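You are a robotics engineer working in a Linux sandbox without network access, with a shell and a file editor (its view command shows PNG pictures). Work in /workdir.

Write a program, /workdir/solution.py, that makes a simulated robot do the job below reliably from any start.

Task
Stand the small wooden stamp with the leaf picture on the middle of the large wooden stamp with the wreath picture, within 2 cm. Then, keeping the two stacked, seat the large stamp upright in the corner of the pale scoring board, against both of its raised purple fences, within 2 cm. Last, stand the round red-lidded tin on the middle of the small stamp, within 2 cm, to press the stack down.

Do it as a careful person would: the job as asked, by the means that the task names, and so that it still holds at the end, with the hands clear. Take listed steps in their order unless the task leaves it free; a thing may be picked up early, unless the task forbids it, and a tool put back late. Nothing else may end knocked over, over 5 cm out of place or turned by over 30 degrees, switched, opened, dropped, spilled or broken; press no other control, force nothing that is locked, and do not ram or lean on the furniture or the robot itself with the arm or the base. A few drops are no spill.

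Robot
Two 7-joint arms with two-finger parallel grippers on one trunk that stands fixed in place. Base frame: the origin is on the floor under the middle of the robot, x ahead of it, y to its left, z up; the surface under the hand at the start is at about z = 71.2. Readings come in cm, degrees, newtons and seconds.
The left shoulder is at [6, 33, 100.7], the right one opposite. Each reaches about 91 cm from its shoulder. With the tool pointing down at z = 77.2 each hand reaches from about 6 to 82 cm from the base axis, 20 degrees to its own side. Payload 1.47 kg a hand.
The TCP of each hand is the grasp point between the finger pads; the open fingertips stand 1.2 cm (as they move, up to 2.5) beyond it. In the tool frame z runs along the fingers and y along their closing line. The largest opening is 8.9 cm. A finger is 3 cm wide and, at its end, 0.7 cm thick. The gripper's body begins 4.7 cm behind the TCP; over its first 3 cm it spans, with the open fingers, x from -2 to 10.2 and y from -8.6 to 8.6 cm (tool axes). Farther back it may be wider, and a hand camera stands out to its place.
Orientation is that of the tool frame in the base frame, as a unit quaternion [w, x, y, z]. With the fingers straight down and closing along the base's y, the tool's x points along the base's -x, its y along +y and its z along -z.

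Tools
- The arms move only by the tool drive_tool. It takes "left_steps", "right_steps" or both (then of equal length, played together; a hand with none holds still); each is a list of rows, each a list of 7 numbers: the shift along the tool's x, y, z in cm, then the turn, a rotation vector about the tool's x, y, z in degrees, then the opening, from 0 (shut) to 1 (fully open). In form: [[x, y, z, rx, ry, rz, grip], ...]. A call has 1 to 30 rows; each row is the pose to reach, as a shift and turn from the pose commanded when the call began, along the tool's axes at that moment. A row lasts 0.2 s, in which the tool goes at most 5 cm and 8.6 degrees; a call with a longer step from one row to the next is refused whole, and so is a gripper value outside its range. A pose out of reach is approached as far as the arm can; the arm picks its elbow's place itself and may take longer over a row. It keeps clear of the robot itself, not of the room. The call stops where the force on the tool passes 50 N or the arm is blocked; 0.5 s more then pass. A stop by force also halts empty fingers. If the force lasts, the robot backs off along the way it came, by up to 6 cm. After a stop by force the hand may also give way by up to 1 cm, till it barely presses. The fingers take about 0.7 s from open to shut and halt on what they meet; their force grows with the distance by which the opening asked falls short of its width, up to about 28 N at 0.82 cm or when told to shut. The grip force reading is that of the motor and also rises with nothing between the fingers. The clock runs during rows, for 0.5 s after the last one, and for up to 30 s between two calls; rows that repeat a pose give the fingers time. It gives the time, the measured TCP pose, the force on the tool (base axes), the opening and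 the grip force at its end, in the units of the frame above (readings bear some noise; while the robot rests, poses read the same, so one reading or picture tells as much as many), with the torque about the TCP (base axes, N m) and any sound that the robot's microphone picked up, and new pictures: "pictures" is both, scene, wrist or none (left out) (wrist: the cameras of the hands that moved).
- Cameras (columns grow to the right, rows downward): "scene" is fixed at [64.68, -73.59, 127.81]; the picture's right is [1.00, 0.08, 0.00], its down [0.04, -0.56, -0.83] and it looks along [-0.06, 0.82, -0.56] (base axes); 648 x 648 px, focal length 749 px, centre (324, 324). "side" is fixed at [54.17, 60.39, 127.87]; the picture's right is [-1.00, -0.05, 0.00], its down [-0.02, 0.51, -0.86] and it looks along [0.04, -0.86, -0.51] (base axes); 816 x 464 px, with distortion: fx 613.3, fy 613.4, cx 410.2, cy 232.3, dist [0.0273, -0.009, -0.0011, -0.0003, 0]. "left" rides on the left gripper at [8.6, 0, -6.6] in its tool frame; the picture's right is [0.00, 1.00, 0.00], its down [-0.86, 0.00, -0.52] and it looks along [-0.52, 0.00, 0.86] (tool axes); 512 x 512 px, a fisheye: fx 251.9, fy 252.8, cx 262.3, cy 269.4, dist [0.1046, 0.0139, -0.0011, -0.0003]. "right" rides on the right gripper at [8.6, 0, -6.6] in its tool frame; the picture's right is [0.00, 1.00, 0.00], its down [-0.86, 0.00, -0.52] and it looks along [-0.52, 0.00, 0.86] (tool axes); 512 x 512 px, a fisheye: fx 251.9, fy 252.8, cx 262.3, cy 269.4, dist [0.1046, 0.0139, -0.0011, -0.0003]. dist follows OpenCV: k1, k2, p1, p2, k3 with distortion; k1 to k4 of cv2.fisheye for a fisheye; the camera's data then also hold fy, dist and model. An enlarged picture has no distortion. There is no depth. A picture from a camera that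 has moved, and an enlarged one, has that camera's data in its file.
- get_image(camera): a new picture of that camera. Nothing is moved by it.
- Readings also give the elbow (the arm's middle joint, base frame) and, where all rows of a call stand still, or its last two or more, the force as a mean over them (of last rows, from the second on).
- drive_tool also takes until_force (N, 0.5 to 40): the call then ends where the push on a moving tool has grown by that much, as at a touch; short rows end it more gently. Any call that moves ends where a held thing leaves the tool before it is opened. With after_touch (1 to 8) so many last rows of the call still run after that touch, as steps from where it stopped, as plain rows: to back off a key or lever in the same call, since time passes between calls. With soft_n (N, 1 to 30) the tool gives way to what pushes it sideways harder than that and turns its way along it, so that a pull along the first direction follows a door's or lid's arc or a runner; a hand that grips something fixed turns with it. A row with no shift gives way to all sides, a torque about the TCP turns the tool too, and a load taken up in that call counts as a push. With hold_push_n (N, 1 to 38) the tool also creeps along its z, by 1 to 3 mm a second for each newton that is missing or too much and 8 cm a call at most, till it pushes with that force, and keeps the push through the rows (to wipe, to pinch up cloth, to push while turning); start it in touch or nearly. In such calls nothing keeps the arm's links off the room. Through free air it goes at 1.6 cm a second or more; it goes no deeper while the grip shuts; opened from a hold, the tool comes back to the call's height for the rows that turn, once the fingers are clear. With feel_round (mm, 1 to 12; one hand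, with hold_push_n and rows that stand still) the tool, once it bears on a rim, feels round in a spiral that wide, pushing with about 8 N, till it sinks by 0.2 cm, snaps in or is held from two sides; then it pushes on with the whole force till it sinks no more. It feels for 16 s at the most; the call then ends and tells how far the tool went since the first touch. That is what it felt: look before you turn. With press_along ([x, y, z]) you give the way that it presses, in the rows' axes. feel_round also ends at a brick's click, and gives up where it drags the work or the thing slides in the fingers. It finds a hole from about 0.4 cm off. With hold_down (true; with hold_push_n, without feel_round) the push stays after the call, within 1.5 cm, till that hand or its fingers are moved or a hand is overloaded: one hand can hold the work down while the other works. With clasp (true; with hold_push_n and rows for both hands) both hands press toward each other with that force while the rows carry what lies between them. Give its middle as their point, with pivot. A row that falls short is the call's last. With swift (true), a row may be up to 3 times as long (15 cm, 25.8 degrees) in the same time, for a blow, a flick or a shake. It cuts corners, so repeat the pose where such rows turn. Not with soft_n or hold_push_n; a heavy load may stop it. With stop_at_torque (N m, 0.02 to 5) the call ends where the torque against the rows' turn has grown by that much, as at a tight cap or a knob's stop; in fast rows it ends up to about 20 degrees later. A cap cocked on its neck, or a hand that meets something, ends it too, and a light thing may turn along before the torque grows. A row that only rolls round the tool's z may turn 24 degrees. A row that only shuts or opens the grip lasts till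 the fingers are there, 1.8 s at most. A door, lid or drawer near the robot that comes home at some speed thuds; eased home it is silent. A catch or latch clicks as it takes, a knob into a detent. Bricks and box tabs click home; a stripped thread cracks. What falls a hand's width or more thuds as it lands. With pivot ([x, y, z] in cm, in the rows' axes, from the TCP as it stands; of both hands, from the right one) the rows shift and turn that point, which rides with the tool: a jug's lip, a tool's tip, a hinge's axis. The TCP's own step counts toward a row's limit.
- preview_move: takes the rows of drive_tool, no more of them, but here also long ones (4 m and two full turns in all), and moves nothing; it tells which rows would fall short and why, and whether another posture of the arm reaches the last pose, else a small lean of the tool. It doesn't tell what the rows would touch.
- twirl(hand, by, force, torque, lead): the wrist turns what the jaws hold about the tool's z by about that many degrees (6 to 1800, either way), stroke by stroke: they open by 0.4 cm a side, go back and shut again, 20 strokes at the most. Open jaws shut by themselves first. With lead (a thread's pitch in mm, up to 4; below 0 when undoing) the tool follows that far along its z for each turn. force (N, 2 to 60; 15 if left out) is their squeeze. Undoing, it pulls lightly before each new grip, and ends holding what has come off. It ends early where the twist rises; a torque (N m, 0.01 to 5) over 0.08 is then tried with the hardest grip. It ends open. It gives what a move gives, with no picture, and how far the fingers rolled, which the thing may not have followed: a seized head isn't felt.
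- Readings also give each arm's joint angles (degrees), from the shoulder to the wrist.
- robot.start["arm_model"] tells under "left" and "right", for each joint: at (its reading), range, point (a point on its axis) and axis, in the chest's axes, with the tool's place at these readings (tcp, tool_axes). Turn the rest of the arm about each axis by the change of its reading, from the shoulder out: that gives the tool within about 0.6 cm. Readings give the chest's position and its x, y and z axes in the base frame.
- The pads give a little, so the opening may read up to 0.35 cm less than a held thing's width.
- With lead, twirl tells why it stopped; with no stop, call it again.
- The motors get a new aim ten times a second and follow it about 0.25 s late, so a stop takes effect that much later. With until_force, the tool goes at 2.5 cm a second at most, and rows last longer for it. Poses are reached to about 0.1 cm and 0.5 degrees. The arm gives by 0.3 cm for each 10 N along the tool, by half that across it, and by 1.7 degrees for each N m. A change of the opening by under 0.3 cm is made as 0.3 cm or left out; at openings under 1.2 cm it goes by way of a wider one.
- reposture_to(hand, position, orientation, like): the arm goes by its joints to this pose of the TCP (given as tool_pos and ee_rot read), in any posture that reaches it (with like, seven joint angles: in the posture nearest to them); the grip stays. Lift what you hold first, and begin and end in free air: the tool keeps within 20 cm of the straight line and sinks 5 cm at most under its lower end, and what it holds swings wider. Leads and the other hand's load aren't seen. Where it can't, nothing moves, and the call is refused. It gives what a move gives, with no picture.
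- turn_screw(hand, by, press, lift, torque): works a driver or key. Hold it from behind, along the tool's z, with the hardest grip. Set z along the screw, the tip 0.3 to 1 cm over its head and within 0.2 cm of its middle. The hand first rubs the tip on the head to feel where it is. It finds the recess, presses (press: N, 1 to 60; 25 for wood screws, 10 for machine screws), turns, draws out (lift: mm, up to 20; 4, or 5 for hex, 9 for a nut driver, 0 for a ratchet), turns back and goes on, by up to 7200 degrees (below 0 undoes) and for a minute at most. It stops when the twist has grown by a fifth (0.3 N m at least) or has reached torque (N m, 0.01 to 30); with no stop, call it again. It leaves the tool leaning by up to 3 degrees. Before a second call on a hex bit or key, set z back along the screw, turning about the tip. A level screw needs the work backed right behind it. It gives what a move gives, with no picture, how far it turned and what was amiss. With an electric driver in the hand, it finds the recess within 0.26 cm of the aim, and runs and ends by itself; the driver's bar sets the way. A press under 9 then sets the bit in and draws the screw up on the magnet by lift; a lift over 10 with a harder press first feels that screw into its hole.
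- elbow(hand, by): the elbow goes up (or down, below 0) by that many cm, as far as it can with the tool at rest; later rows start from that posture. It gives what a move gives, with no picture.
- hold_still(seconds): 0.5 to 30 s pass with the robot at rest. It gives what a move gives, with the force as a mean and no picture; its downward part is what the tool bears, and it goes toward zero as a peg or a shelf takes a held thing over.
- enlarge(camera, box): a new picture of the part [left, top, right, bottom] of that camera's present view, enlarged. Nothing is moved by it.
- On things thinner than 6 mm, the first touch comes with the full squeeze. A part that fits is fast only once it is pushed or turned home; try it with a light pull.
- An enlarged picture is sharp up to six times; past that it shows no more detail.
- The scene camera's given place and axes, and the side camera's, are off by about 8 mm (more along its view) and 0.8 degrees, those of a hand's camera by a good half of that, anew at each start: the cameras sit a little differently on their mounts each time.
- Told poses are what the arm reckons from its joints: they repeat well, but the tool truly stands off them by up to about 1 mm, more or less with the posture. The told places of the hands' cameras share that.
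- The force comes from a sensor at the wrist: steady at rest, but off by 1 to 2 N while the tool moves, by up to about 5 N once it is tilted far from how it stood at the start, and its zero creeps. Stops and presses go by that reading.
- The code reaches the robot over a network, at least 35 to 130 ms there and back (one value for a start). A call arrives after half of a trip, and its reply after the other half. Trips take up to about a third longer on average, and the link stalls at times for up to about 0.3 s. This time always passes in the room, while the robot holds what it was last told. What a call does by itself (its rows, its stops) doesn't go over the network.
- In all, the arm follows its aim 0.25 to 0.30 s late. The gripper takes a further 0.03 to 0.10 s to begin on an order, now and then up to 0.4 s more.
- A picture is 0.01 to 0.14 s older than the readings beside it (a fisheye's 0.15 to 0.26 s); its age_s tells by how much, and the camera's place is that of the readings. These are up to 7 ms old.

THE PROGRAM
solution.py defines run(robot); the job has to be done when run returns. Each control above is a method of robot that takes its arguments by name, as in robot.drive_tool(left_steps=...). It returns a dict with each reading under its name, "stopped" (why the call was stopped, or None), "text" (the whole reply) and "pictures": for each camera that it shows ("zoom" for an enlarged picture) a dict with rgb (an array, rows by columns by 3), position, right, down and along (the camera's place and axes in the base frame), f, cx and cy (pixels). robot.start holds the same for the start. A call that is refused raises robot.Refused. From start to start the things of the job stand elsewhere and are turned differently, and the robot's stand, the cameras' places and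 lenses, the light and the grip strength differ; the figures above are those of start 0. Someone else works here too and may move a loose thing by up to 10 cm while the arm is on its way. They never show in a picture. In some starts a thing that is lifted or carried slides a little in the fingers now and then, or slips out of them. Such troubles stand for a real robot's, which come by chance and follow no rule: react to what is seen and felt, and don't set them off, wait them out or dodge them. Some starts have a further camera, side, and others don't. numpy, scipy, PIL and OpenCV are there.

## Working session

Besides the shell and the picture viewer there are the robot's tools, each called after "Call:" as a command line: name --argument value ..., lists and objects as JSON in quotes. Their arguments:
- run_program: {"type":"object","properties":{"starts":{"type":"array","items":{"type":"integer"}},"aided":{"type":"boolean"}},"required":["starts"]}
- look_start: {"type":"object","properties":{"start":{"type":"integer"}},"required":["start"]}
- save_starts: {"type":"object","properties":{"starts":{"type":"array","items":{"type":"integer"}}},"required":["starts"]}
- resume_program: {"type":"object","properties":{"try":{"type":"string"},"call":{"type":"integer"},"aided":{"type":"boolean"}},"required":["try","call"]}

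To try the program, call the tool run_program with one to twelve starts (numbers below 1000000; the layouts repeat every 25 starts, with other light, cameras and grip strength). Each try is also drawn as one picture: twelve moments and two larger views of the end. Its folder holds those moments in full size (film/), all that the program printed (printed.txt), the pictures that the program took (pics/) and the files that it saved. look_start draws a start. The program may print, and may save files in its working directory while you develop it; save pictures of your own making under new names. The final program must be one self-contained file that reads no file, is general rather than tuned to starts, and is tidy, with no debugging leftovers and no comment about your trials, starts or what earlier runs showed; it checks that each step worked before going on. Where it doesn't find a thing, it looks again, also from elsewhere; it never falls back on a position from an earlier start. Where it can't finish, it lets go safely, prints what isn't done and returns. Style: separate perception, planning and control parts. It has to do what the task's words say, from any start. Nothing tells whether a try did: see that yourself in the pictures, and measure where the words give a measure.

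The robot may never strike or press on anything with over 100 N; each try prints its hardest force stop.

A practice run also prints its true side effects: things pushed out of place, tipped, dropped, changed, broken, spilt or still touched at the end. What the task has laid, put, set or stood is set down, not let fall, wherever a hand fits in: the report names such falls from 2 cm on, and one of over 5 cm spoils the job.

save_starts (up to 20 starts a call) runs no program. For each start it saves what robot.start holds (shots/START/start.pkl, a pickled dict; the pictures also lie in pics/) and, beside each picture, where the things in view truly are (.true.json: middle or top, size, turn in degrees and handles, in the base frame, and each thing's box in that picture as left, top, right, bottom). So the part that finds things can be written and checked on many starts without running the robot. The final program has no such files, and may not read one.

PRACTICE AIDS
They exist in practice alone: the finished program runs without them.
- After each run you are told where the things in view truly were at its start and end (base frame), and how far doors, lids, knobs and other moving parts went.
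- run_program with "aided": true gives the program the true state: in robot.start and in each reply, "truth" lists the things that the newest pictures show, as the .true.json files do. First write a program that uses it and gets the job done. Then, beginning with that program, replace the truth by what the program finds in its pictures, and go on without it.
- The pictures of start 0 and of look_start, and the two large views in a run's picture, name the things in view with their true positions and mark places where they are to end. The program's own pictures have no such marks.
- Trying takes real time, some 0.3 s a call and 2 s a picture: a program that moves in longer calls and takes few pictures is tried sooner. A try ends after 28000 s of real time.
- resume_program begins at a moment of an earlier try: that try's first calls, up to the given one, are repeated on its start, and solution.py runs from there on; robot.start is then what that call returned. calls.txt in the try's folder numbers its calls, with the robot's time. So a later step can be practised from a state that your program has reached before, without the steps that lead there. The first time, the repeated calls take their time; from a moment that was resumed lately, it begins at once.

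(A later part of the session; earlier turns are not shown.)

View /workdir/dev/sheet_scene_0.png

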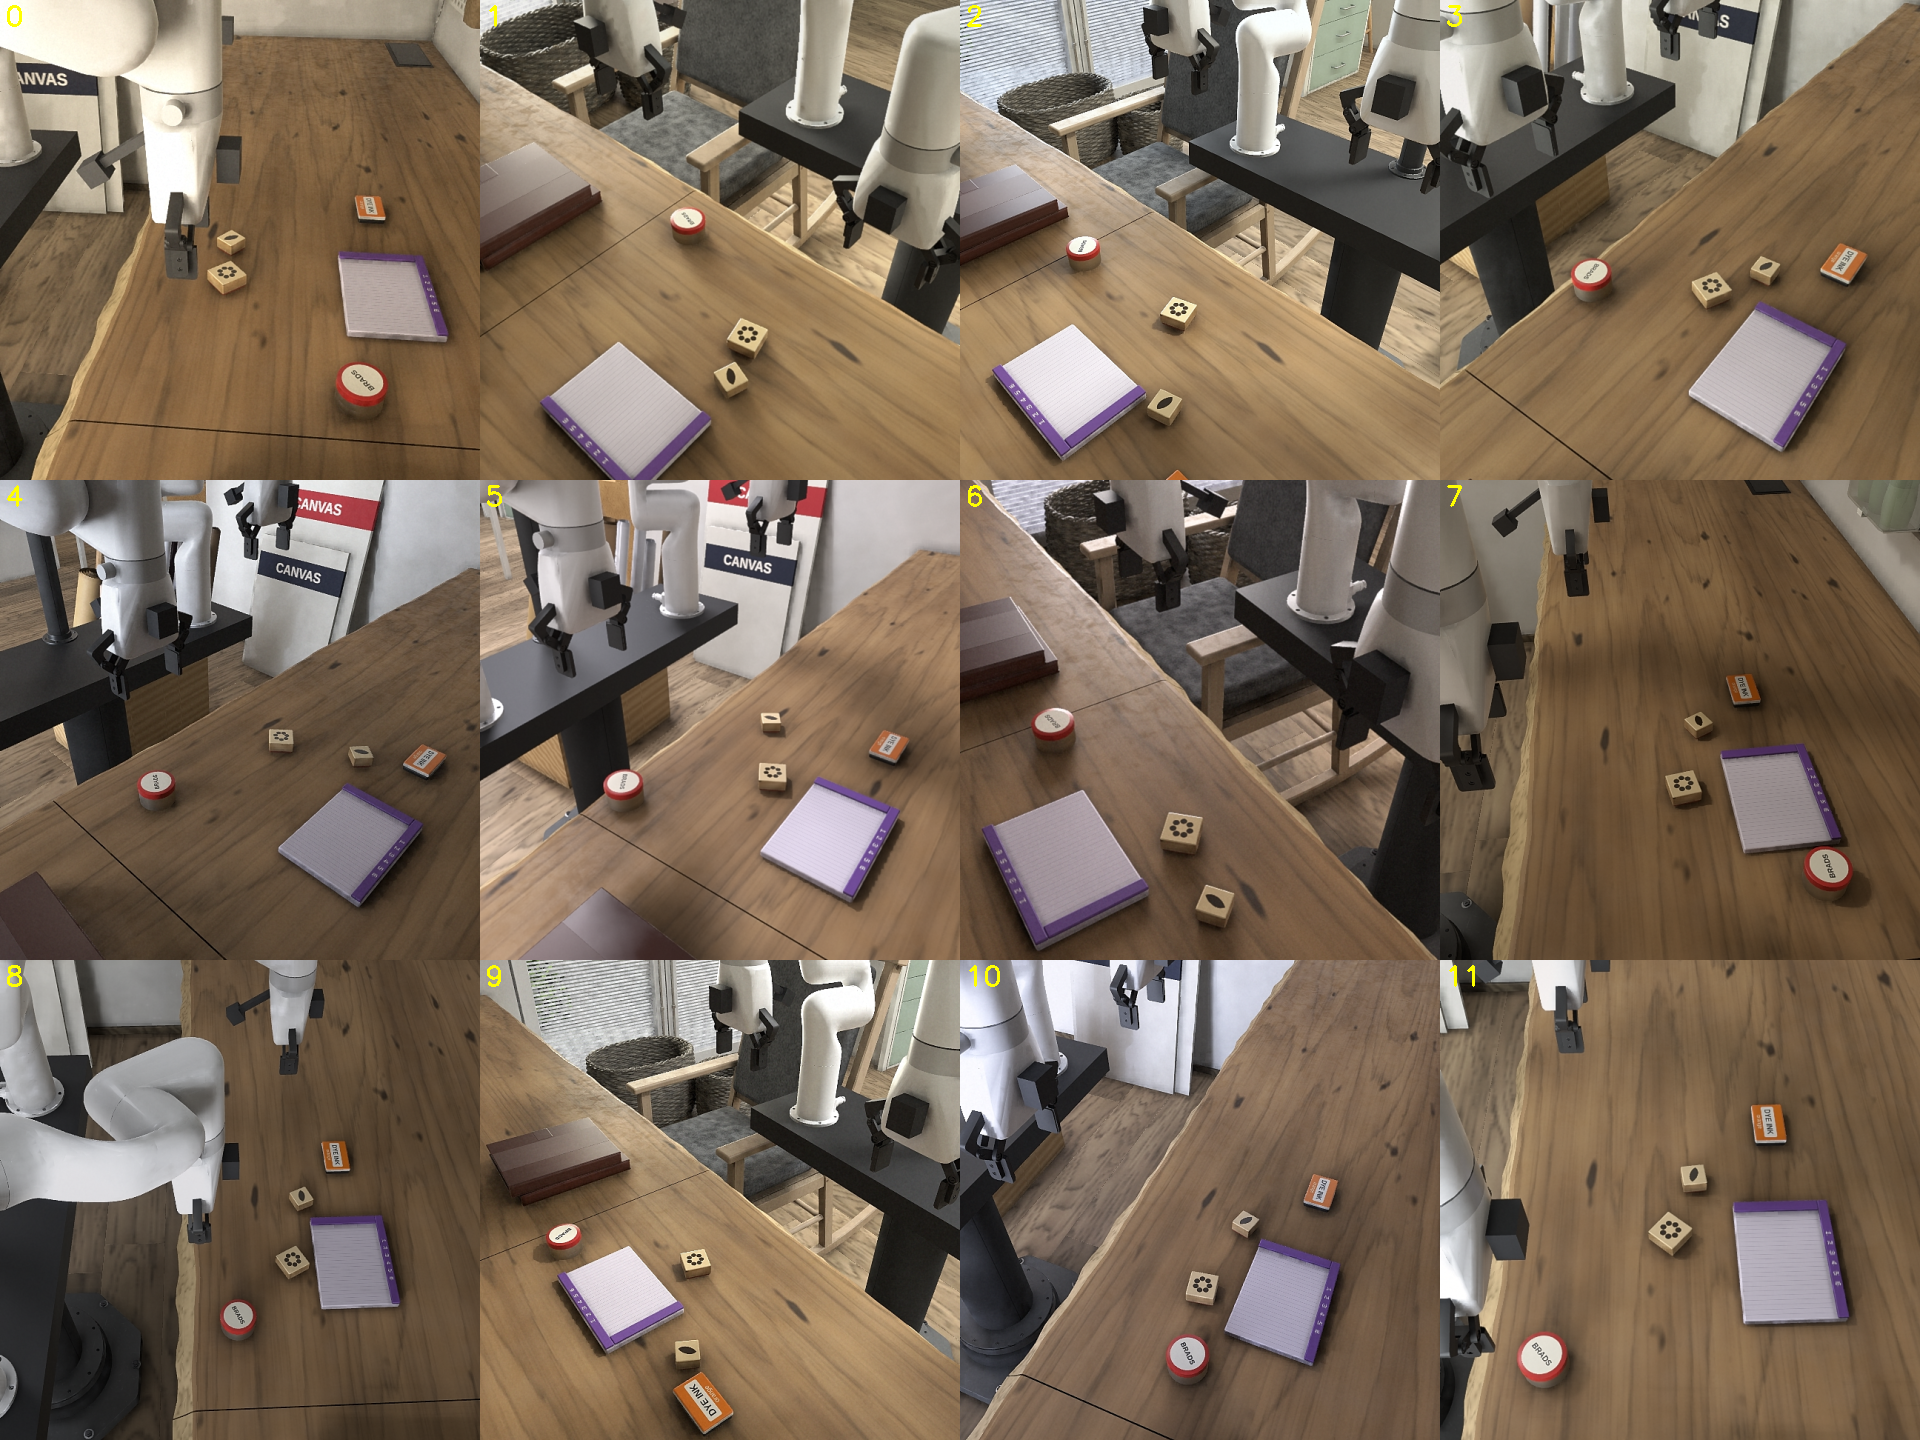

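View /workdir/dev/sheet_right_0.png

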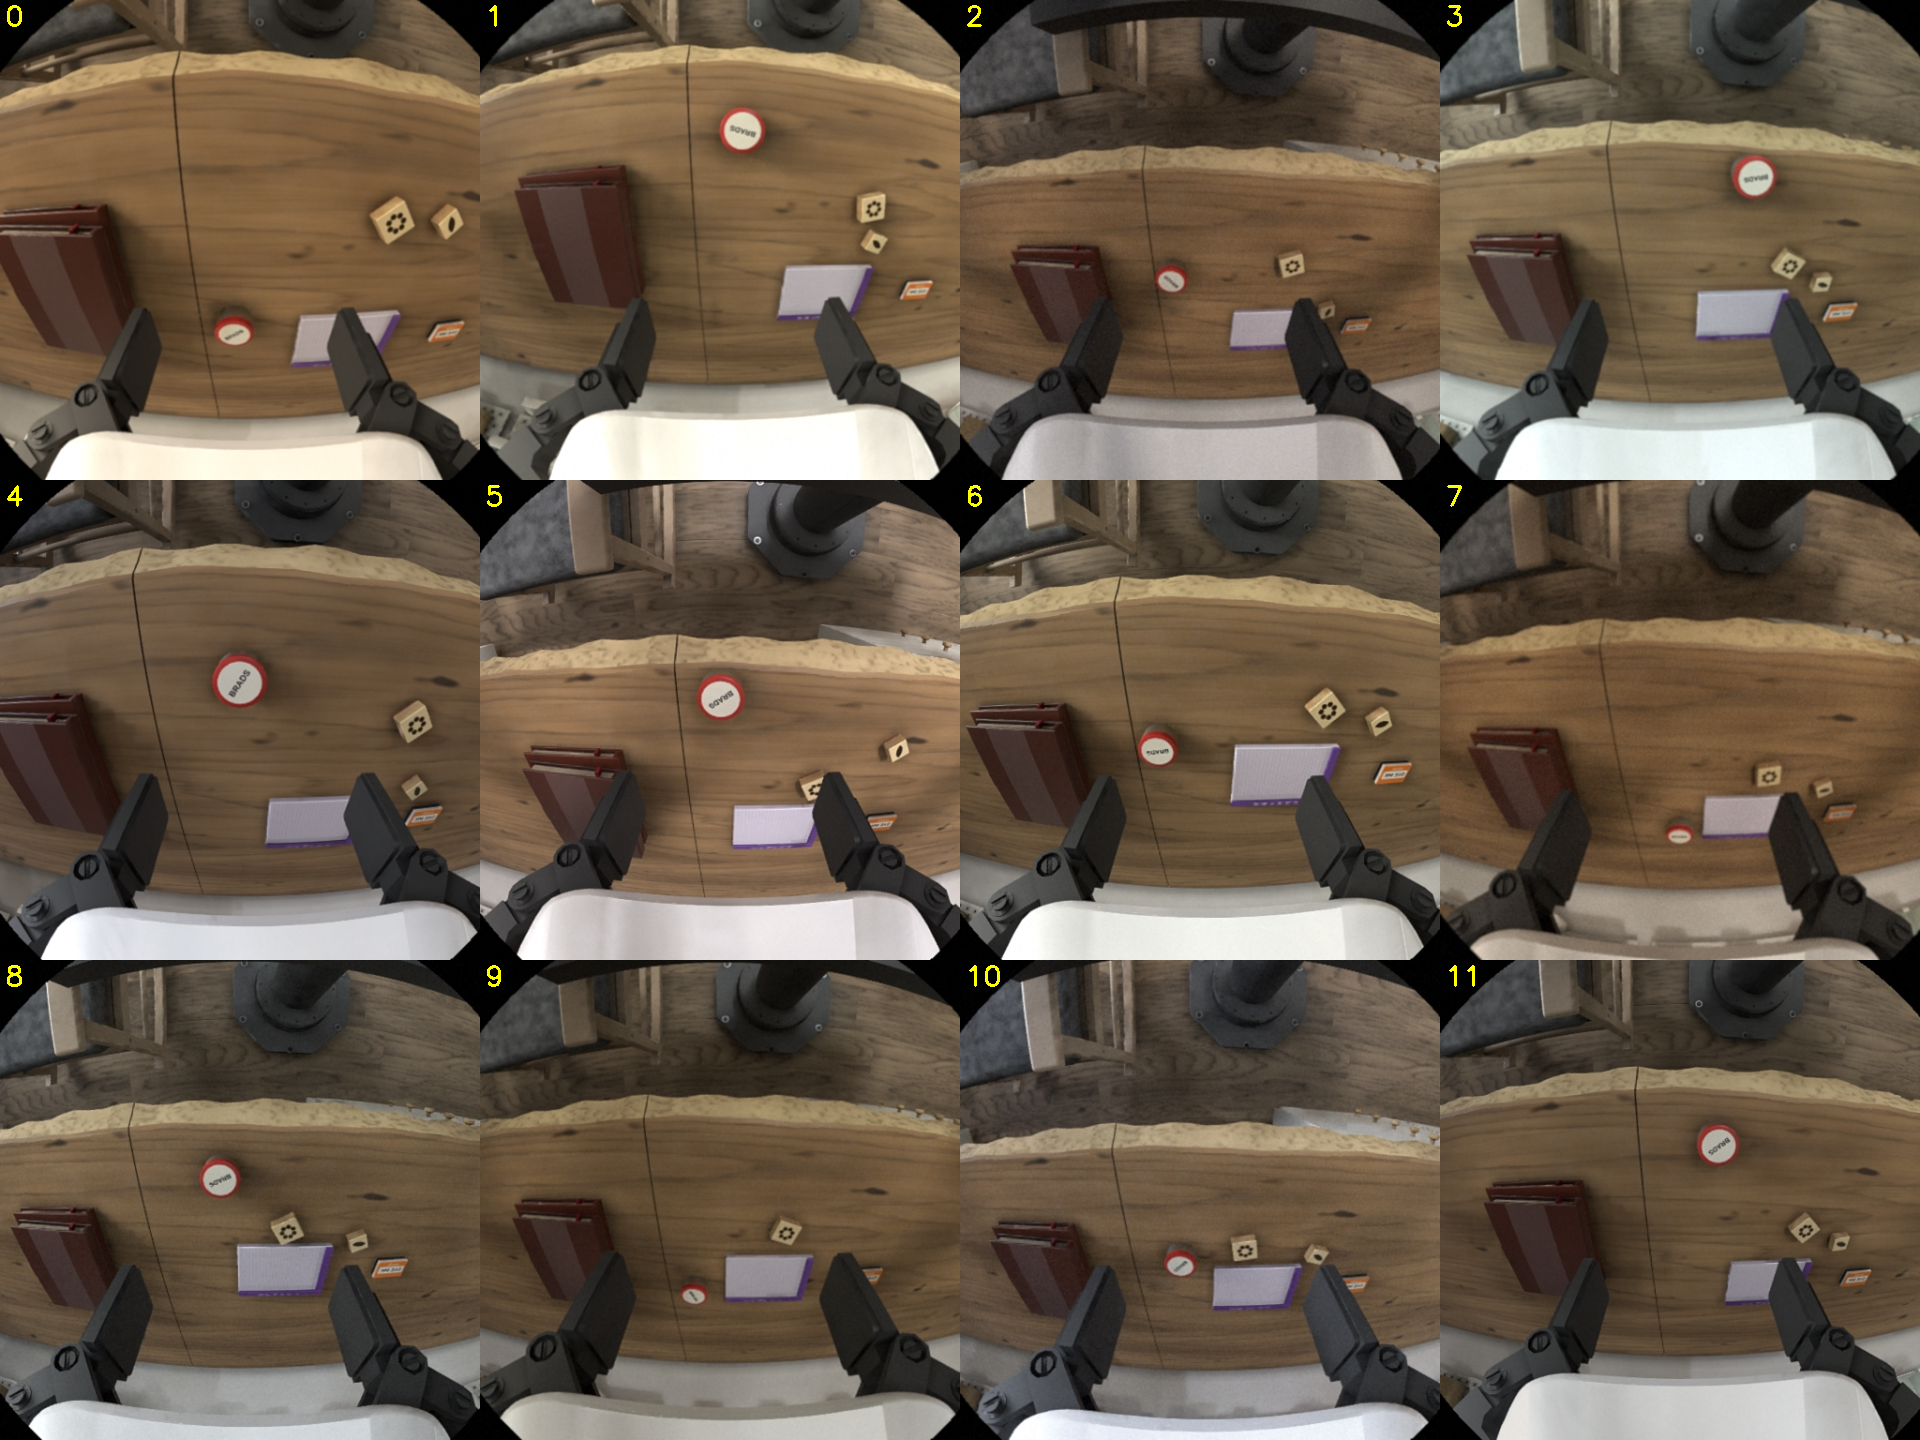

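```bash
cd /workdir; cat > dev/table.py <<'EOF'
import json,glob,pickle,os
import numpy as np
odd=set()
for s in range(40):
    st=pickle.load(open(f'shots/{s}/start.pkl','rb'))
    th={}
    for f in glob.glob(f'shots/{s}/pics/*.true.json'):
        for t in json.load(open(f))['things']: th.setdefault(t['name'],{}).update(t)
    def g(n):
        t=th.get(n)
        if not t: return 'None'
        p=t.get('centre',t.get('top'))
        return f"({p[0]:.1f},{p[1]:.1f},{p[2]:.1f}|{t.get('yaw')})"
    print(s,'leaf',g('leaf stamp'),'wr',g('wreath stamp'),'tin',g('sealed brads tin'),'brd',g('scoring board face'),'ink',g('sealed ink pad'),'S' if 'side' in st['pictures'] else '-', np.round(st['chest position'],1))
    for n,t in th.items(): odd.add((n,str(t.get('size'))))
for o in sorted(odd): print(o)
EOF
python3 dev/table.py
```

```text
0 leaf (56.5,5.8,72.4|139.0) wr (56.7,-4.0,72.4|-141.0) tin (75.5,-25.7,73.0|128.0) brd (81.9,-5.0,72.4|-90.0) ink (81.9,20.0,72.1|-90.0) S [ -0.   -0.  100.7]
1 leaf (68.3,-2.5,72.4|162.0) wr (61.3,-5.4,72.4|-166.0) tin (50.0,-28.9,73.0|-105.0) brd (81.4,-10.0,72.4|-90.0) ink (81.4,15.0,72.1|-90.0) S [ -0.    0.  100.7]
2 leaf (71.6,8.2,72.4|-73.0) wr (58.1,-3.9,72.4|-160.0) tin (60.7,-27.7,73.0|-139.0) brd (78.9,-5.0,72.4|-90.0) ink None S [  0.    0.  100.7]
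3 leaf (65.4,3.2,72.4|2.0) wr (60.7,-5.4,72.4|-116.0) tin (44.5,-14.8,73.0|-79.0) brd (75.0,-12.7,72.4|-90.0) ink (75.0,12.3,72.1|-90.0) S [  0.   -0.  100.7]
4 leaf (72.6,12.8,72.4|138.0) wr (58.8,6.4,72.4|-50.0) tin (52.8,-19.3,73.0|146.0) brd (81.9,-5.0,72.4|-90.0) ink None S [ -0.   -0.  100.7]
5 leaf (53.3,0.8,72.4|126.0) wr (61.6,-13.1,72.4|119.0) tin (43.9,-30.2,73.0|-55.0) brd (75.0,-18.4,72.4|-90.0) ink (75.0,6.6,72.1|-90.0) S [ -0.   -0.  100.7]
6 leaf (57.5,10.5,72.4|-142.0) wr (55.3,-0.7,72.4|-133.0) tin (61.8,-27.0,73.0|-82.0) brd (69.8,-5.0,72.4|-90.0) ink (69.8,20.0,72.1|-90.0) S [  0.   -0.  100.7]
7 leaf (68.8,6.3,72.4|-152.0) wr (64.4,-7.4,72.4|98.0) tin (81.3,-25.0,73.0|90.0) brd (78.4,-10.0,72.4|-90.0) ink (78.4,15.0,72.1|-90.0) S [  0.   -0.  100.7]
8 leaf (61.7,4.2,72.4|-156.0) wr (58.6,-10.3,72.4|29.0) tin (48.1,-21.8,73.0|-65.0) brd (70.0,-10.0,72.4|-90.0) ink (70.0,15.0,72.1|-90.0) S [  0.    0.  100.7]
9 leaf (72.5,8.7,72.4|-119.0) wr (60.8,-6.7,72.4|-110.0) tin (77.5,-25.4,73.0|22.0) brd (75.0,-8.7,72.4|-90.0) ink (75.0,16.3,72.1|-90.0) S [ -0.    0.  100.7]
10 leaf (66.5,6.7,72.4|164.0) wr (64.4,-8.8,72.4|10.0) tin (67.1,-21.2,73.0|-42.0) brd (77.2,-5.0,72.4|-90.0) ink None S [  0.    0.  100.7]
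11 leaf (68.4,9.2,72.4|-174.0) wr (64.6,-0.6,72.4|48.0) tin (48.1,-19.3,73.0|-51.0) brd (81.1,-5.0,72.4|-90.0) ink (81.1,20.0,72.1|-90.0) S [  0.    0.  100.7]
12 leaf (61.9,0.5,72.4|-124.0) wr (64.9,-16.2,72.4|18.0) tin (65.3,-27.0,73.0|89.0) brd (80.0,-15.9,72.4|-90.0) ink (80.0,9.1,72.1|-90.0) S [ -0.    0.  100.7]
13 leaf (53.4,1.5,72.4|31.0) wr (63.5,-2.5,72.4|-167.0) tin (48.5,-24.4,73.0|44.0) brd (75.0,-9.0,72.4|-90.0) ink (75.0,16.0,72.1|-90.0) S [  0.    0.  100.7]
14 leaf (52.2,1.9,72.4|144.0) wr (57.5,-13.9,72.4|-66.0) tin (78.0,-23.7,73.0|179.0) brd (75.0,-8.0,72.4|-90.0) ink (75.0,17.0,72.1|-90.0) S [ -0.   -0.  100.7]
15 leaf (66.1,2.5,72.4|-113.0) wr (59.7,-11.3,72.4|75.0) tin (50.7,-25.2,73.0|164.0) brd (75.0,-14.2,72.4|-90.0) ink (75.0,10.8,72.1|-90.0) S [  0.   -0.  100.7]
16 leaf (67.1,7.2,72.4|-102.0) wr (56.1,-2.1,72.4|-4.0) tin (80.3,-26.6,73.0|-173.0) brd (75.0,-11.8,72.4|-90.0) ink (75.0,13.2,72.1|-90.0) S [ -0.    0.  100.7]
17 leaf (69.5,9.6,72.4|95.0) wr (62.5,7.6,72.4|49.0) tin (52.3,-17.9,73.0|60.0) brd (76.2,-5.0,72.4|-90.0) ink (76.2,20.0,72.1|-90.0) S [ -0.    0.  100.7]
18 leaf (56.0,3.1,72.4|-41.0) wr (60.9,-16.3,72.4|128.0) tin (50.9,-24.8,73.0|-93.0) brd (75.0,-12.4,72.4|-90.0) ink (75.0,12.6,72.1|-90.0) S [  0.   -0.  100.7]
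19 leaf (53.5,6.4,72.4|127.0) wr (64.9,2.4,72.4|-17.0) tin (72.6,-20.5,73.0|-160.0) brd (78.3,-5.0,72.4|-90.0) ink None S [  0.   -0.  100.7]
20 leaf (57.4,3.9,72.4|37.0) wr (58.9,-3.0,72.4|-159.0) tin (47.8,-16.1,73.0|35.0) brd (70.2,-10.0,72.4|-90.0) ink (70.2,15.0,72.1|-90.0) S [ -0.    0.  100.7]
21 leaf (70.2,10.6,72.4|-110.0) wr (61.9,-2.2,72.4|-149.0) tin (50.4,-10.1,73.0|14.0) brd (77.0,-5.0,72.4|-90.0) ink (77.0,20.0,72.1|-90.0) S [  0.   -0.  100.7]
22 leaf (55.6,0.7,72.4|-105.0) wr (54.0,-12.7,72.4|-65.0) tin (45.5,-19.3,73.0|83.0) brd (75.0,-13.6,72.4|-90.0) ink (75.0,11.4,72.1|-90.0) S [  0.    0.  100.7]
23 leaf (56.6,4.2,72.4|159.0) wr (54.9,-6.6,72.4|-9.0) tin (66.7,-27.6,73.0|137.0) brd (69.8,-10.0,72.4|-90.0) ink (69.8,15.0,72.1|-90.0) S [  0.   -0.  100.7]
24 leaf (54.6,5.0,72.4|128.0) wr (52.5,-4.3,72.4|37.0) tin (58.8,-27.9,73.0|144.0) brd (78.3,-10.0,72.4|-90.0) ink None S [  0.   -0.  100.7]
25 leaf (56.5,5.8,72.4|139.0) wr (56.7,-4.0,72.4|-141.0) tin (75.5,-25.7,73.0|128.0) brd (81.9,-5.0,72.4|-90.0) ink (81.9,20.0,72.1|-90.0) S [ -0.   -0.  100.7]
26 leaf (68.3,-2.5,72.4|162.0) wr (61.3,-5.4,72.4|-166.0) tin (50.0,-28.9,73.0|-105.0) brd (81.4,-10.0,72.4|-90.0) ink None S [ -0.    0.  100.7]
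27 leaf (71.6,8.2,72.4|-73.0) wr (58.1,-3.9,72.4|-160.0) tin (60.7,-27.7,73.0|-139.0) brd (78.9,-5.0,72.4|-90.0) ink (78.9,20.0,72.1|-90.0) S [  0.   -0.  100.7]
28 leaf (65.4,3.2,72.4|2.0) wr (60.7,-5.4,72.4|-116.0) tin (44.5,-14.8,73.0|-79.0) brd (75.0,-12.7,72.4|-90.0) ink (75.0,12.3,72.1|-90.0) S [ -0.   -0.  100.7]
29 leaf (72.6,12.8,72.4|138.0) wr (58.8,6.4,72.4|-50.0) tin (52.8,-19.3,73.0|146.0) brd (81.9,-5.0,72.4|-90.0) ink (81.9,20.0,72.1|-90.0) S [  0.   -0.  100.7]
30 leaf (53.3,0.8,72.4|126.0) wr (61.6,-13.1,72.4|119.0) tin (43.9,-30.2,73.0|-55.0) brd (75.0,-18.4,72.4|-90.0) ink (75.0,6.6,72.1|-90.0) S [ -0.    0.  100.7]
31 leaf (57.5,10.5,72.4|-142.0) wr (55.3,-0.7,72.4|-133.0) tin (61.8,-27.0,73.0|-82.0) brd (69.8,-5.0,72.4|-90.0) ink (69.8,20.0,72.1|-90.0) S [ -0.   -0.  100.7]
32 leaf (68.8,6.3,72.4|-152.0) wr (64.4,-7.4,72.4|98.0) tin (81.3,-25.0,73.0|90.0) brd (78.4,-10.0,72.4|-90.0) ink (78.4,15.0,72.1|-90.0) S [  0.    0.  100.7]
33 leaf (61.7,4.2,72.4|-156.0) wr (58.6,-10.3,72.4|29.0) tin (48.1,-21.8,73.0|-65.0) brd (70.0,-10.0,72.4|-90.0) ink (70.0,15.0,72.1|-90.0) S [ -0.   -0.  100.7]
34 leaf (72.5,8.7,72.4|-119.0) wr (60.8,-6.7,72.4|-110.0) tin (77.5,-25.4,73.0|22.0) brd (75.0,-8.7,72.4|-90.0) ink (75.0,16.3,72.1|-90.0) S [  0.   -0.  100.7]
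35 leaf (66.5,6.7,72.4|164.0) wr (64.4,-8.8,72.4|10.0) tin (67.1,-21.2,73.0|-42.0) brd (77.2,-5.0,72.4|-90.0) ink (77.2,20.0,72.1|-90.0) S [ -0.    0.  100.7]
36 leaf (68.4,9.2,72.4|-174.0) wr (64.6,-0.6,72.4|48.0) tin (48.1,-19.3,73.0|-51.0) brd (81.1,-5.0,72.4|-90.0) ink (81.1,20.0,72.1|-90.0) S [  0.   -0.  100.7]
37 leaf (61.9,0.5,72.4|-124.0) wr (64.9,-16.2,72.4|18.0) tin (65.3,-27.0,73.0|89.0) brd (80.0,-15.9,72.4|-90.0) ink (80.0,9.1,72.1|-90.0) S [  0.   -0.  100.7]
38 leaf (53.4,1.5,72.4|31.0) wr (63.5,-2.5,72.4|-167.0) tin (48.5,-24.4,73.0|44.0) brd (75.0,-9.0,72.4|-90.0) ink (75.0,16.0,72.1|-90.0) S [  0.    0.  100.7]
39 leaf (52.2,1.9,72.4|144.0) wr (57.5,-13.9,72.4|-66.0) tin (78.0,-23.7,73.0|179.0) brd (75.0,-8.0,72.4|-90.0) ink (75.0,17.0,72.1|-90.0) S [ -0.   -0.  100.7]
('leaf stamp', '[3.6, 3.6, 2.4]')
('middle desk unit top drawer', 'None')
('scoring board', '[19.0, 14.0, 1.7]')
('scoring board face', '[15.4, 10.8]')
('sealed brads tin', '[6.2, 6.2, 3.7]')
('sealed ink pad', '[7.7, 5.0, 1.8]')
('thick leather planner', '[19.5, 24.5, 3.0]')
('thin leather planner', '[20.5, 25.0, 2.7]')
('wreath stamp', '[4.6, 4.6, 2.4]')
```

```bash
cd /workdir; python3 - <<'EOF'
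import pickle,numpy as np
for s in range(40):
    st=pickle.load(open(f'shots/{s}/start.pkl','rb'))
    p=st['pictures']['right']
    from scipy.spatial.transform import Rotation as Ro
    q=st['right_ee_rot'];R=Ro.from_quat([q[1],q[2],q[3],q[0]]).as_matrix()
    print(s,st['left_joint angles'],st['right_joint angles'],np.round(R.T@(p['position']-np.array(st['right_tool_pos'])),1),np.round(R.T@p['along'],2),p['f'],p['rgb'].shape,p.get('model'))
EOF
```

```text
0 [9.0, 1.1, 11.1, 118.0, -0.2, 60.9, -159.8] [-59.7, 25.8, 78.8, 113.6, -28.4, 64.0, -148.8] [ 8.7 -0.  -6.6] [-0.52  0.    0.86] 251.9 (512, 512, 3) fisheye
1 [11.2, 13.0, 17.8, 106.8, -4.5, 60.9, -149.2] [115.6, -40.4, -88.8, 96.1, -40.6, 86.0, -149.5] [ 8.7  0.  -6.6] [-0.52  0.    0.86] 251.9 (512, 512, 3) fisheye
2 [38.9, -18.1, -15.2, 123.7, -4.8, 73.8, -154.4] [77.0, -33.3, -46.0, 125.4, -23.5, 80.0, -139.3] [ 8.7 -0.  -6.5] [-0.52 -0.    0.86] 251.9 (512, 512, 3) fisheye
3 [27.4, -5.7, 2.3, 112.6, 0.2, 73.1, -150.4] [87.9, -35.3, -61.6, 122.3, -31.3, 78.2, -141.5] [ 8.6  0.  -6.5] [-0.52  0.    0.86] 251.9 (512, 512, 3) fisheye
4 [37.8, -22.5, -16.5, 128.0, -6.5, 73.7, -155.8] [-57.6, 25.0, 84.1, 115.5, -27.7, 64.6, -141.4] [ 8.6 -0.  -6.6] [-0.52 -0.    0.86] 251.9 (512, 512, 3) fisheye
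5 [50.9, -9.5, -21.9, 116.6, -3.6, 72.3, -149.5] [73.2, -46.6, -54.4, 138.9, -37.7, 76.0, -139.9] [ 8.6  0.  -6.6] [-0.52  0.    0.86] 251.9 (512, 512, 3) fisheye
6 [94.6, -25.8, -69.5, 117.7, -25.2, 73.5, -145.3] [26.3, -3.8, -8.2, 119.6, -0.6, 64.2, -161.5] [ 8.6 -0.  -6.5] [-0.52  0.    0.86] 251.9 (512, 512, 3) fisheye
7 [12.6, 2.3, 8.2, 112.9, -0.4, 64.7, -159.1] [91.8, -45.4, -58.2, 125.6, -37.5, 84.1, -132.2] [ 8.7 -0.  -6.5] [-0.52  0.    0.86] 251.9 (512, 512, 3) fisheye
8 [-2.0, 14.0, 18.5, 98.9, -4.8, 67.8, -162.2] [81.7, -27.1, -50.0, 124.4, -21.3, 74.8, -139.3] [ 8.7  0.  -6.5] [-0.52  0.    0.86] 251.9 (512, 512, 3) fisheye
9 [78.7, -21.1, -54.7, 122.1, -18.0, 71.4, -148.1] [81.7, -27.4, -49.0, 121.8, -20.8, 77.9, -139.4] [ 8.6 -0.  -6.6] [-0.52 -0.    0.86] 251.9 (512, 512, 3) fisheye
10 [38.5, -19.3, -15.7, 125.8, -5.4, 72.9, -154.7] [83.0, -21.4, -50.8, 121.3, -17.1, 73.3, -140.7] [ 8.7  0.  -6.5] [-0.52 -0.    0.86] 251.9 (512, 512, 3) fisheye
11 [122.3, -29.2, -92.0, 110.9, -31.1, 70.9, -138.8] [87.5, -26.9, -63.7, 118.3, -24.8, 75.8, -147.1] [ 8.7 -0.  -6.5] [-0.52  0.    0.86] 251.9 (512, 512, 3) fisheye
12 [40.3, -6.9, -11.8, 122.2, -1.5, 64.4, -150.8] [69.6, -35.0, -52.3, 129.1, -28.0, 75.9, -149.7] [ 8.6 -0.  -6.5] [-0.52 -0.    0.86] 251.9 (512, 512, 3) fisheye
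13 [9.7, -0.5, 5.8, 119.4, 0.1, 61.2, -164.6] [-50.4, 44.5, 83.3, 90.9, -44.4, 84.7, -144.5] [ 8.4  0.  -6.2] [-0.52 -0.    0.86] 251.9 (512, 512, 3) fisheye
14 [28.2, -5.3, 1.8, 112.9, 0.1, 72.4, -150.1] [98.1, -16.2, -82.0, 121.7, -18.3, 61.9, -154.8] [ 8.6  0.  -6.5] [-0.52  0.    0.85] 251.9 (512, 512, 3) fisheye
15 [-31.1, 26.4, 51.7, 97.7, -22.3, 67.0, -153.3] [80.9, -29.5, -49.7, 126.1, -23.0, 75.3, -138.8] [ 8.6  0.  -6.6] [-0.52  0.    0.86] 251.9 (512, 512, 3) fisheye
16 [97.3, -24.3, -72.3, 117.9, -24.4, 71.6, -145.2] [86.5, -13.4, -68.6, 122.3, -14.0, 63.3, -155.2] [ 8.6  0.  -6.6] [-0.52  0.    0.86] 251.9 (512, 512, 3) fisheye
17 [75.7, -23.0, -53.2, 120.5, -18.9, 74.5, -150.1] [-56.7, 38.6, 87.0, 104.0, -39.7, 77.1, -140.1] [ 8.6 -0.  -6.5] [-0.52  0.    0.86] 251.9 (512, 512, 3) fisheye
18 [5.9, 21.1, 21.3, 91.7, -8.1, 68.6, -151.1] [107.0, -35.8, -88.3, 110.9, -37.4, 74.2, -149.1] [ 8.6  0.  -6.6] [-0.52 -0.    0.86] 251.9 (512, 512, 3) fisheye
19 [38.4, -18.8, -15.6, 127.2, -5.3, 71.0, -154.8] [77.5, -32.6, -46.4, 125.1, -23.4, 79.7, -139.4] [ 8.6 -0.  -6.5] [-0.52 -0.    0.86] 251.9 (512, 512, 3) fisheye
20 [108.8, -29.7, -79.7, 116.6, -30.8, 72.0, -138.9] [108.9, -34.2, -90.1, 116.7, -37.3, 68.1, -145.3] [ 8.6 -0.  -6.6] [-0.52  0.    0.86] 251.9 (512, 512, 3) fisheye
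21 [90.9, -28.7, -68.1, 122.3, -28.1, 71.4, -144.8] [83.0, -21.6, -51.1, 122.2, -17.5, 72.5, -140.6] [ 8.6 -0.  -6.6] [-0.52  0.    0.86] 251.9 (512, 512, 3) fisheye
22 [30.2, -3.2, 0.4, 118.1, 0.0, 65.1, -149.4] [114.1, -39.5, -91.9, 111.5, -41.9, 72.3, -143.0] [ 8.7 -0.  -6.5] [-0.52  0.    0.86] 251.9 (512, 512, 3) fisheye
23 [18.0, 0.4, 10.2, 109.3, -0.1, 70.3, -151.8] [106.4, -39.4, -87.1, 105.4, -40.1, 79.9, -151.5] [ 8.7  0.  -6.6] [-0.52 -0.    0.86] 251.9 (512, 512, 3) fisheye
24 [29.7, -4.7, 0.8, 111.0, 0.1, 73.7, -149.6] [88.8, -47.2, -55.6, 125.6, -37.3, 86.6, -133.5] [ 8.6 -0.  -6.5] [-0.52 -0.    0.86] 251.9 (512, 512, 3) fisheye
25 [-26.5, 23.9, 50.5, 95.6, -19.4, 69.8, -151.5] [79.6, -10.6, -57.2, 123.3, -10.0, 62.9, -152.5] [ 8.6  0.1 -6.5] [-0.52 -0.    0.86] 251.9 (512, 512, 3) fisheye
26 [29.3, -3.9, 0.9, 117.2, 0.1, 66.6, -149.6] [67.6, -37.9, -50.6, 129.8, -29.0, 78.2, -149.8] [ 8.6  0.  -6.5] [-0.52  0.    0.86] 251.9 (512, 512, 3) fisheye
27 [98.6, -23.5, -73.3, 117.2, -23.8, 71.4, -145.3] [82.0, -26.0, -51.1, 125.8, -21.0, 72.3, -139.3] [ 8.6 -0.  -6.5] [-0.52  0.    0.86] 251.9 (512, 512, 3) fisheye
28 [40.0, -11.0, -12.9, 119.7, -2.4, 71.0, -151.9] [-57.8, 37.1, 86.4, 105.0, -38.4, 75.8, -141.4] [ 8.6 -0.  -6.6] [-0.52 -0.    0.86] 251.9 (512, 512, 3) fisheye
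29 [83.8, -31.9, -64.7, 127.7, -30.5, 70.0, -145.9] [-68.6, 24.0, 95.4, 115.8, -25.8, 68.7, -142.7] [ 8.6 -0.  -6.5] [-0.52  0.    0.86] 251.9 (512, 512, 3) fisheye
30 [29.3, 0.8, 4.0, 113.7, 0.0, 65.5, -146.6] [81.2, -32.4, -70.1, 122.9, -31.9, 72.1, -154.9] [ 8.6  0.  -6.5] [-0.52  0.    0.86] 251.9 (512, 512, 3) fisheye
31 [40.1, -10.1, -12.6, 120.7, -2.4, 69.1, -151.6] [83.3, -18.7, -50.5, 118.5, -14.9, 74.2, -141.5] [ 8.7 -0.  -6.6] [-0.52  0.    0.86] 251.9 (512, 512, 3) fisheye
32 [37.1, -5.6, -18.1, 123.8, -2.0, 61.5, -160.0] [85.4, -37.5, -61.0, 121.4, -32.7, 80.6, -143.8] [ 8.7  0.  -6.5] [-0.52  0.    0.86] 251.9 (512, 512, 3) fisheye
33 [28.7, -3.7, 1.2, 120.3, 0.0, 63.3, -150.1] [90.4, -17.1, -73.1, 123.2, -18.1, 62.9, -153.2] [ 8.6 -0.  -6.6] [-0.52  0.    0.86] 251.9 (512, 512, 3) fisheye
34 [15.2, 2.0, 9.9, 114.5, -0.4, 63.5, -154.8] [110.9, -32.7, -89.1, 115.3, -35.3, 69.3, -144.0] [ 8.6  0.  -6.5] [-0.52  0.    0.86] 251.9 (512, 512, 3) fisheye
35 [39.2, -14.4, -14.3, 124.6, -3.8, 69.5, -153.3] [92.2, -45.1, -58.8, 123.6, -37.4, 85.2, -133.3] [ 8.7 -0.  -6.5] [-0.52 -0.    0.86] 251.9 (512, 512, 3) fisheye
36 [114.7, -30.1, -85.6, 117.8, -32.6, 68.4, -137.0] [-50.7, 41.3, 85.8, 97.5, -41.7, 81.7, -138.9] [ 8.7  0.  -6.6] [-0.52 -0.    0.86] 251.9 (512, 512, 3) fisheye
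37 [6.8, 4.3, 14.2, 118.2, -1.3, 57.6, -158.4] [69.0, -36.4, -50.7, 130.3, -28.1, 76.3, -148.4] [ 8.6  0.  -6.6] [-0.52  0.    0.86] 251.9 (512, 512, 3) fisheye
38 [39.7, -13.7, -13.9, 120.4, -3.4, 73.0, -152.8] [81.4, -28.0, -49.8, 124.6, -21.9, 75.4, -139.1] [ 8.6 -0.  -6.5] [-0.52 -0.    0.86] 251.9 (512, 512, 3) fisheye
39 [26.6, -3.0, 4.9, 110.5, 0.3, 72.5, -148.7] [76.6, -34.1, -45.7, 126.0, -24.0, 80.2, -139.4] [ 8.7  0.  -6.5] [-0.52 -0.    0.86] 251.9 (512, 512, 3) fisheye
```

```bash
cd /workdir; cat > solution.py <<'EOF'
import numpy as np, pickle
from scipy.spatial.transform import Rotation as Ro

def rot(q): return Ro.from_quat([q[1],q[2],q[3],q[0]]).as_matrix()
def ori(h,t):
    h,t=np.radians([h,t])
    z=np.array([np.sin(t)*np.cos(h),np.sin(t)*np.sin(h),-np.cos(t)]);x=np.array([np.cos(t)*np.cos(h),np.cos(t)*np.sin(h),np.sin(t)])
    return np.c_[x,np.cross(z,x),z]
def run(robot):
    S={'r':robot.start}; log=[]
    def pose(h): return np.array(S['r'][h+'_tool_pos']),rot(S['r'][h+'_ee_rot'])
    def rows(h,p,R,g,rv=None):
        p0,R0=pose(h); d=R0.T@(np.array(p)-p0)
        if rv is None: rv=np.degrees(Ro.from_matrix(R0.T@R).as_rotvec())
        n=int(max(1,np.ceil(np.linalg.norm(d)/4),np.ceil(np.linalg.norm(rv)/8)))
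        return [[*(d*i/n),*(np.array(rv)*i/n),g] for i in range(1,n+1)]
    def go(h,p,R,g=1.0,pic=None,rv=None):
        kw={h+'_steps':rows(h,p,R,g,rv)}
        if pic: kw['pictures']=pic
        r=robot.drive_tool(**kw); S['r']=r; log.append(r)
        print('GO',h,p,'\n',r['text'],flush=True); return r
    def prev(h,p,R):
        p0,R0=pose(h)
        r=robot.preview_move(**{h+'_steps':[[*(R0.T@(np.array(p)-p0)),*np.degrees(Ro.from_matrix(R0.T@R).as_rotvec()),1.0]]})
        print('PREV',p,{k:v for k,v in r.items()})
    T={t['name']:t for t in robot.start['truth']} if isinstance(robot.start['truth'],list) else None
    print(robot.start['truth'])
    go('left',[38,42,100],pose('left')[1])
    go('right',[55,-15,98],None,rv=[0,0,90],pic='wrist')
    go('right',[55,-10,98],ori(0,0),pic='wrist')
    go('right',[58,-6,95],ori(0,30),pic='both')
    for t in (30,40,45,50,55,60,70):
        prev('right',[84.3,0.4,75.7],ori(0,t))
    go('right',[54,0,80],ori(0,30),pic='both')
    r=robot.enlarge(camera='right',box=[156,100,356,300]); log.append(r); print(r['text'],{k:v for k,v in r['pictures']['zoom'].items() if k!='rgb'})
    go('right',[54,0,80],ori(0,55),pic='both')
    r=robot.get_image(camera='side'); log.append(r); print(r['text'])
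    go('right',[70,-3,83],ori(0,55),pic='both')
    go('right',[80,0,80],ori(0,55),pic='both')
    go('right',[84.3,0.4,77],ori(0,55),g=0.52,pic='both')
    r=robot.get_image(camera='side'); log.append(r)
    go('right',[70,-20,85],ori(0,55),g=0.0,pic='both')
    pickle.dump(log,open('log.pkl','wb'))
EOF
```

```text
(no output)
```

Call:
run_program --starts '[0]' --aided true

```text
start 0: the program ran to its end; ended at 21 s after 20 calls; force stops 0; side effects: none; picture: runs/003_start0/film.png
truly, at the start (base frame, cm): leaf stamp middle [56.5, 5.8, 72.4], turned 139.0 degrees; wreath stamp middle [56.7, -4.0, 72.4], turned -141.0 degrees; scoring board face top [81.9, -5.0, 72.4], turned -90.0 degrees; sealed brads tin middle [75.5, -25.7, 73.0], turned 128.0 degrees; thick leather planner middle [68.5, -52.5, 75.4], turned -93.0 degrees; thin leather planner middle [67.0, -53.0, 72.5], turned -91.0 degrees; sealed ink pad middle [81.9, 20.0, 72.1], turned -90.0 degrees; scoring board middle [81.9, -5.0, 72.0], turned -90.0 degrees
truly, at the end (base frame, cm): leaf stamp middle [56.5, 5.8, 72.4], turned 139.0 degrees; wreath stamp middle [56.7, -4.0, 72.4], turned -141.0 degrees; scoring board face top [81.9, -5.0, 72.4], turned -90.0 degrees; sealed brads tin middle [75.5, -25.7, 73.0], turned 128.0 degrees; scoring board middle [81.9, -5.0, 72.0], turned -90.0 degrees; thick leather planner middle [68.5, -52.5, 75.4], turned -93.0 degrees; thin leather planner middle [67.0, -53.0, 72.5], turned -91.0 degrees; sealed ink pad middle [81.9, 20.0, 72.1], turned -90.0 degrees; felt pen middle [111.2, -20.1, 100.8], turned 147.0 degrees; felt pen middle [111.2, -22.0, 100.8], turned 142.0 degrees; felt pen middle [111.2, -17.9,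 100.8], turned -88.0 degrees; felt pen middle [111.2, -23.6, 101.2], turned -111.0 degrees
]
right joints allow a turn about the tool's z of: [60.0, -310.0]
chest position: [-0.0, -0.0, 100.71]
chest axes: [[1.0, 0.0, 0.0], [0.0, 1.0, 0.0], [0.0, 0.0, 1.0]]
GO right [80, 0, 80] 
 t: 17.0
left_tool_pos: [38.03, 42.04, 99.93]
left_ee_rot: [0.0, 0.0, 1.0, 0.0]
left_force: [0.2, -0.1, -0.2]
left_wrist_torque: [0.02, 0.02, 0.0]
left_opening: 8.87
left_finger_force: 0.1
left_joint angles: [29.5, -36.3, -36.6, 137.1, -21.5, 74.5, -175.5]
left_elbow: [-4.6, 42.59, 126.8]
right_tool_pos: [79.96, -0.09, 79.94]
right_ee_rot: [0.002, 0.887, 0.0, 0.461]
right_force: [-0.9, 1.0, -0.4]
right_wrist_torque: [-0.07, -0.12, -0.1]
right_opening: 8.87
right_finger_force: 0.1
right_joint angles: [14.9, 63.4, 18.8, 65.3, -100.9, 29.5, 101.4]
right_elbow: [32.98, -24.11, 109.41]
right joints allow a turn about the tool's z of: [70.0, -270.0]
chest position: [-0.0, -0.0, 100.71]
chest axes: [[1.0, 0.0, 0.0], [0.0, 1.0, 0.0], [0.0, 0.0, 1.0]]
GO right [84.3, 0.4, 77] 
 t: 18.3
left_tool_pos: [38.03, 42.03, 99.93]
left_ee_rot: [0.0, 0.0, 1.0, 0.0]
left_force: [0.1, -0.1, -0.3]
left_wrist_torque: [0.01, 0.01, 0.01]
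left_opening: 8.87
left_finger_force: 0.0
left_joint angles: [29.5, -36.3, -36.6, 137.1, -21.5, 74.5, -175.5]
left_elbow: [-4.6, 42.59, 126.8]
right_tool_pos: [84.33, 0.43, 77.03]
right_ee_rot: [-0.002, 0.887, -0.003, 0.461]
right_force: [-0.9, 0.9, 0.2]
right_wrist_torque: [-0.06, -0.05, -0.09]
right_opening: 4.64
right_finger_force: 0.1
right_joint angles: [16.5, 80.4, 22.3, 41.0, -93.0, 28.6, 86.0]
right_elbow: [33.9, -22.59, 100.79]
right joints allow a turn about the tool's z of: [90.0, -260.0]
chest position: [-0.0, -0.0, 100.71]
chest axes: [[1.0, 0.0, 0.0], [0.0, 1.0, 0.0], [0.0, 0.0, 1.0]]
GO right [70, -20, 85] 
 t: 21.2
left_tool_pos: [38.03, 42.05, 99.93]
left_ee_rot: [0.0, 0.0, 1.0, 0.0]
left_force: [0.0, -0.1, -0.1]
left_wrist_torque: [0.02, -0.01, 0.01]
left_opening: 8.87
left_finger_force: 0.1
left_joint angles: [29.5, -36.3, -36.6, 137.1, -21.5, 74.5, -175.5]
left_elbow: [-4.6, 42.59, 126.8]
right_tool_pos: [70.11, -19.94, 85.05]
right_ee_rot: [0.0, 0.887, 0.0, 0.462]
right_force: [-1.4, 0.7, -0.1]
right_wrist_torque: [-0.05, -0.13, -0.08]
right_opening: 0.0
right_finger_force: 19.7
right_joint angles: [-2.5, 29.9, 14.3, 108.2, -135.8, 17.9, 137.0]
right_elbow: [25.1, -32.5, 123.6]
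right joints allow a turn about the tool's z of: [110.0, -360.0]
chest position: [-0.0, -0.0, 100.71]
chest axes: [[1.0, 0.0, 0.0], [0.0, 1.0, 0.0], [0.0, 0.0, 1.0]]
```

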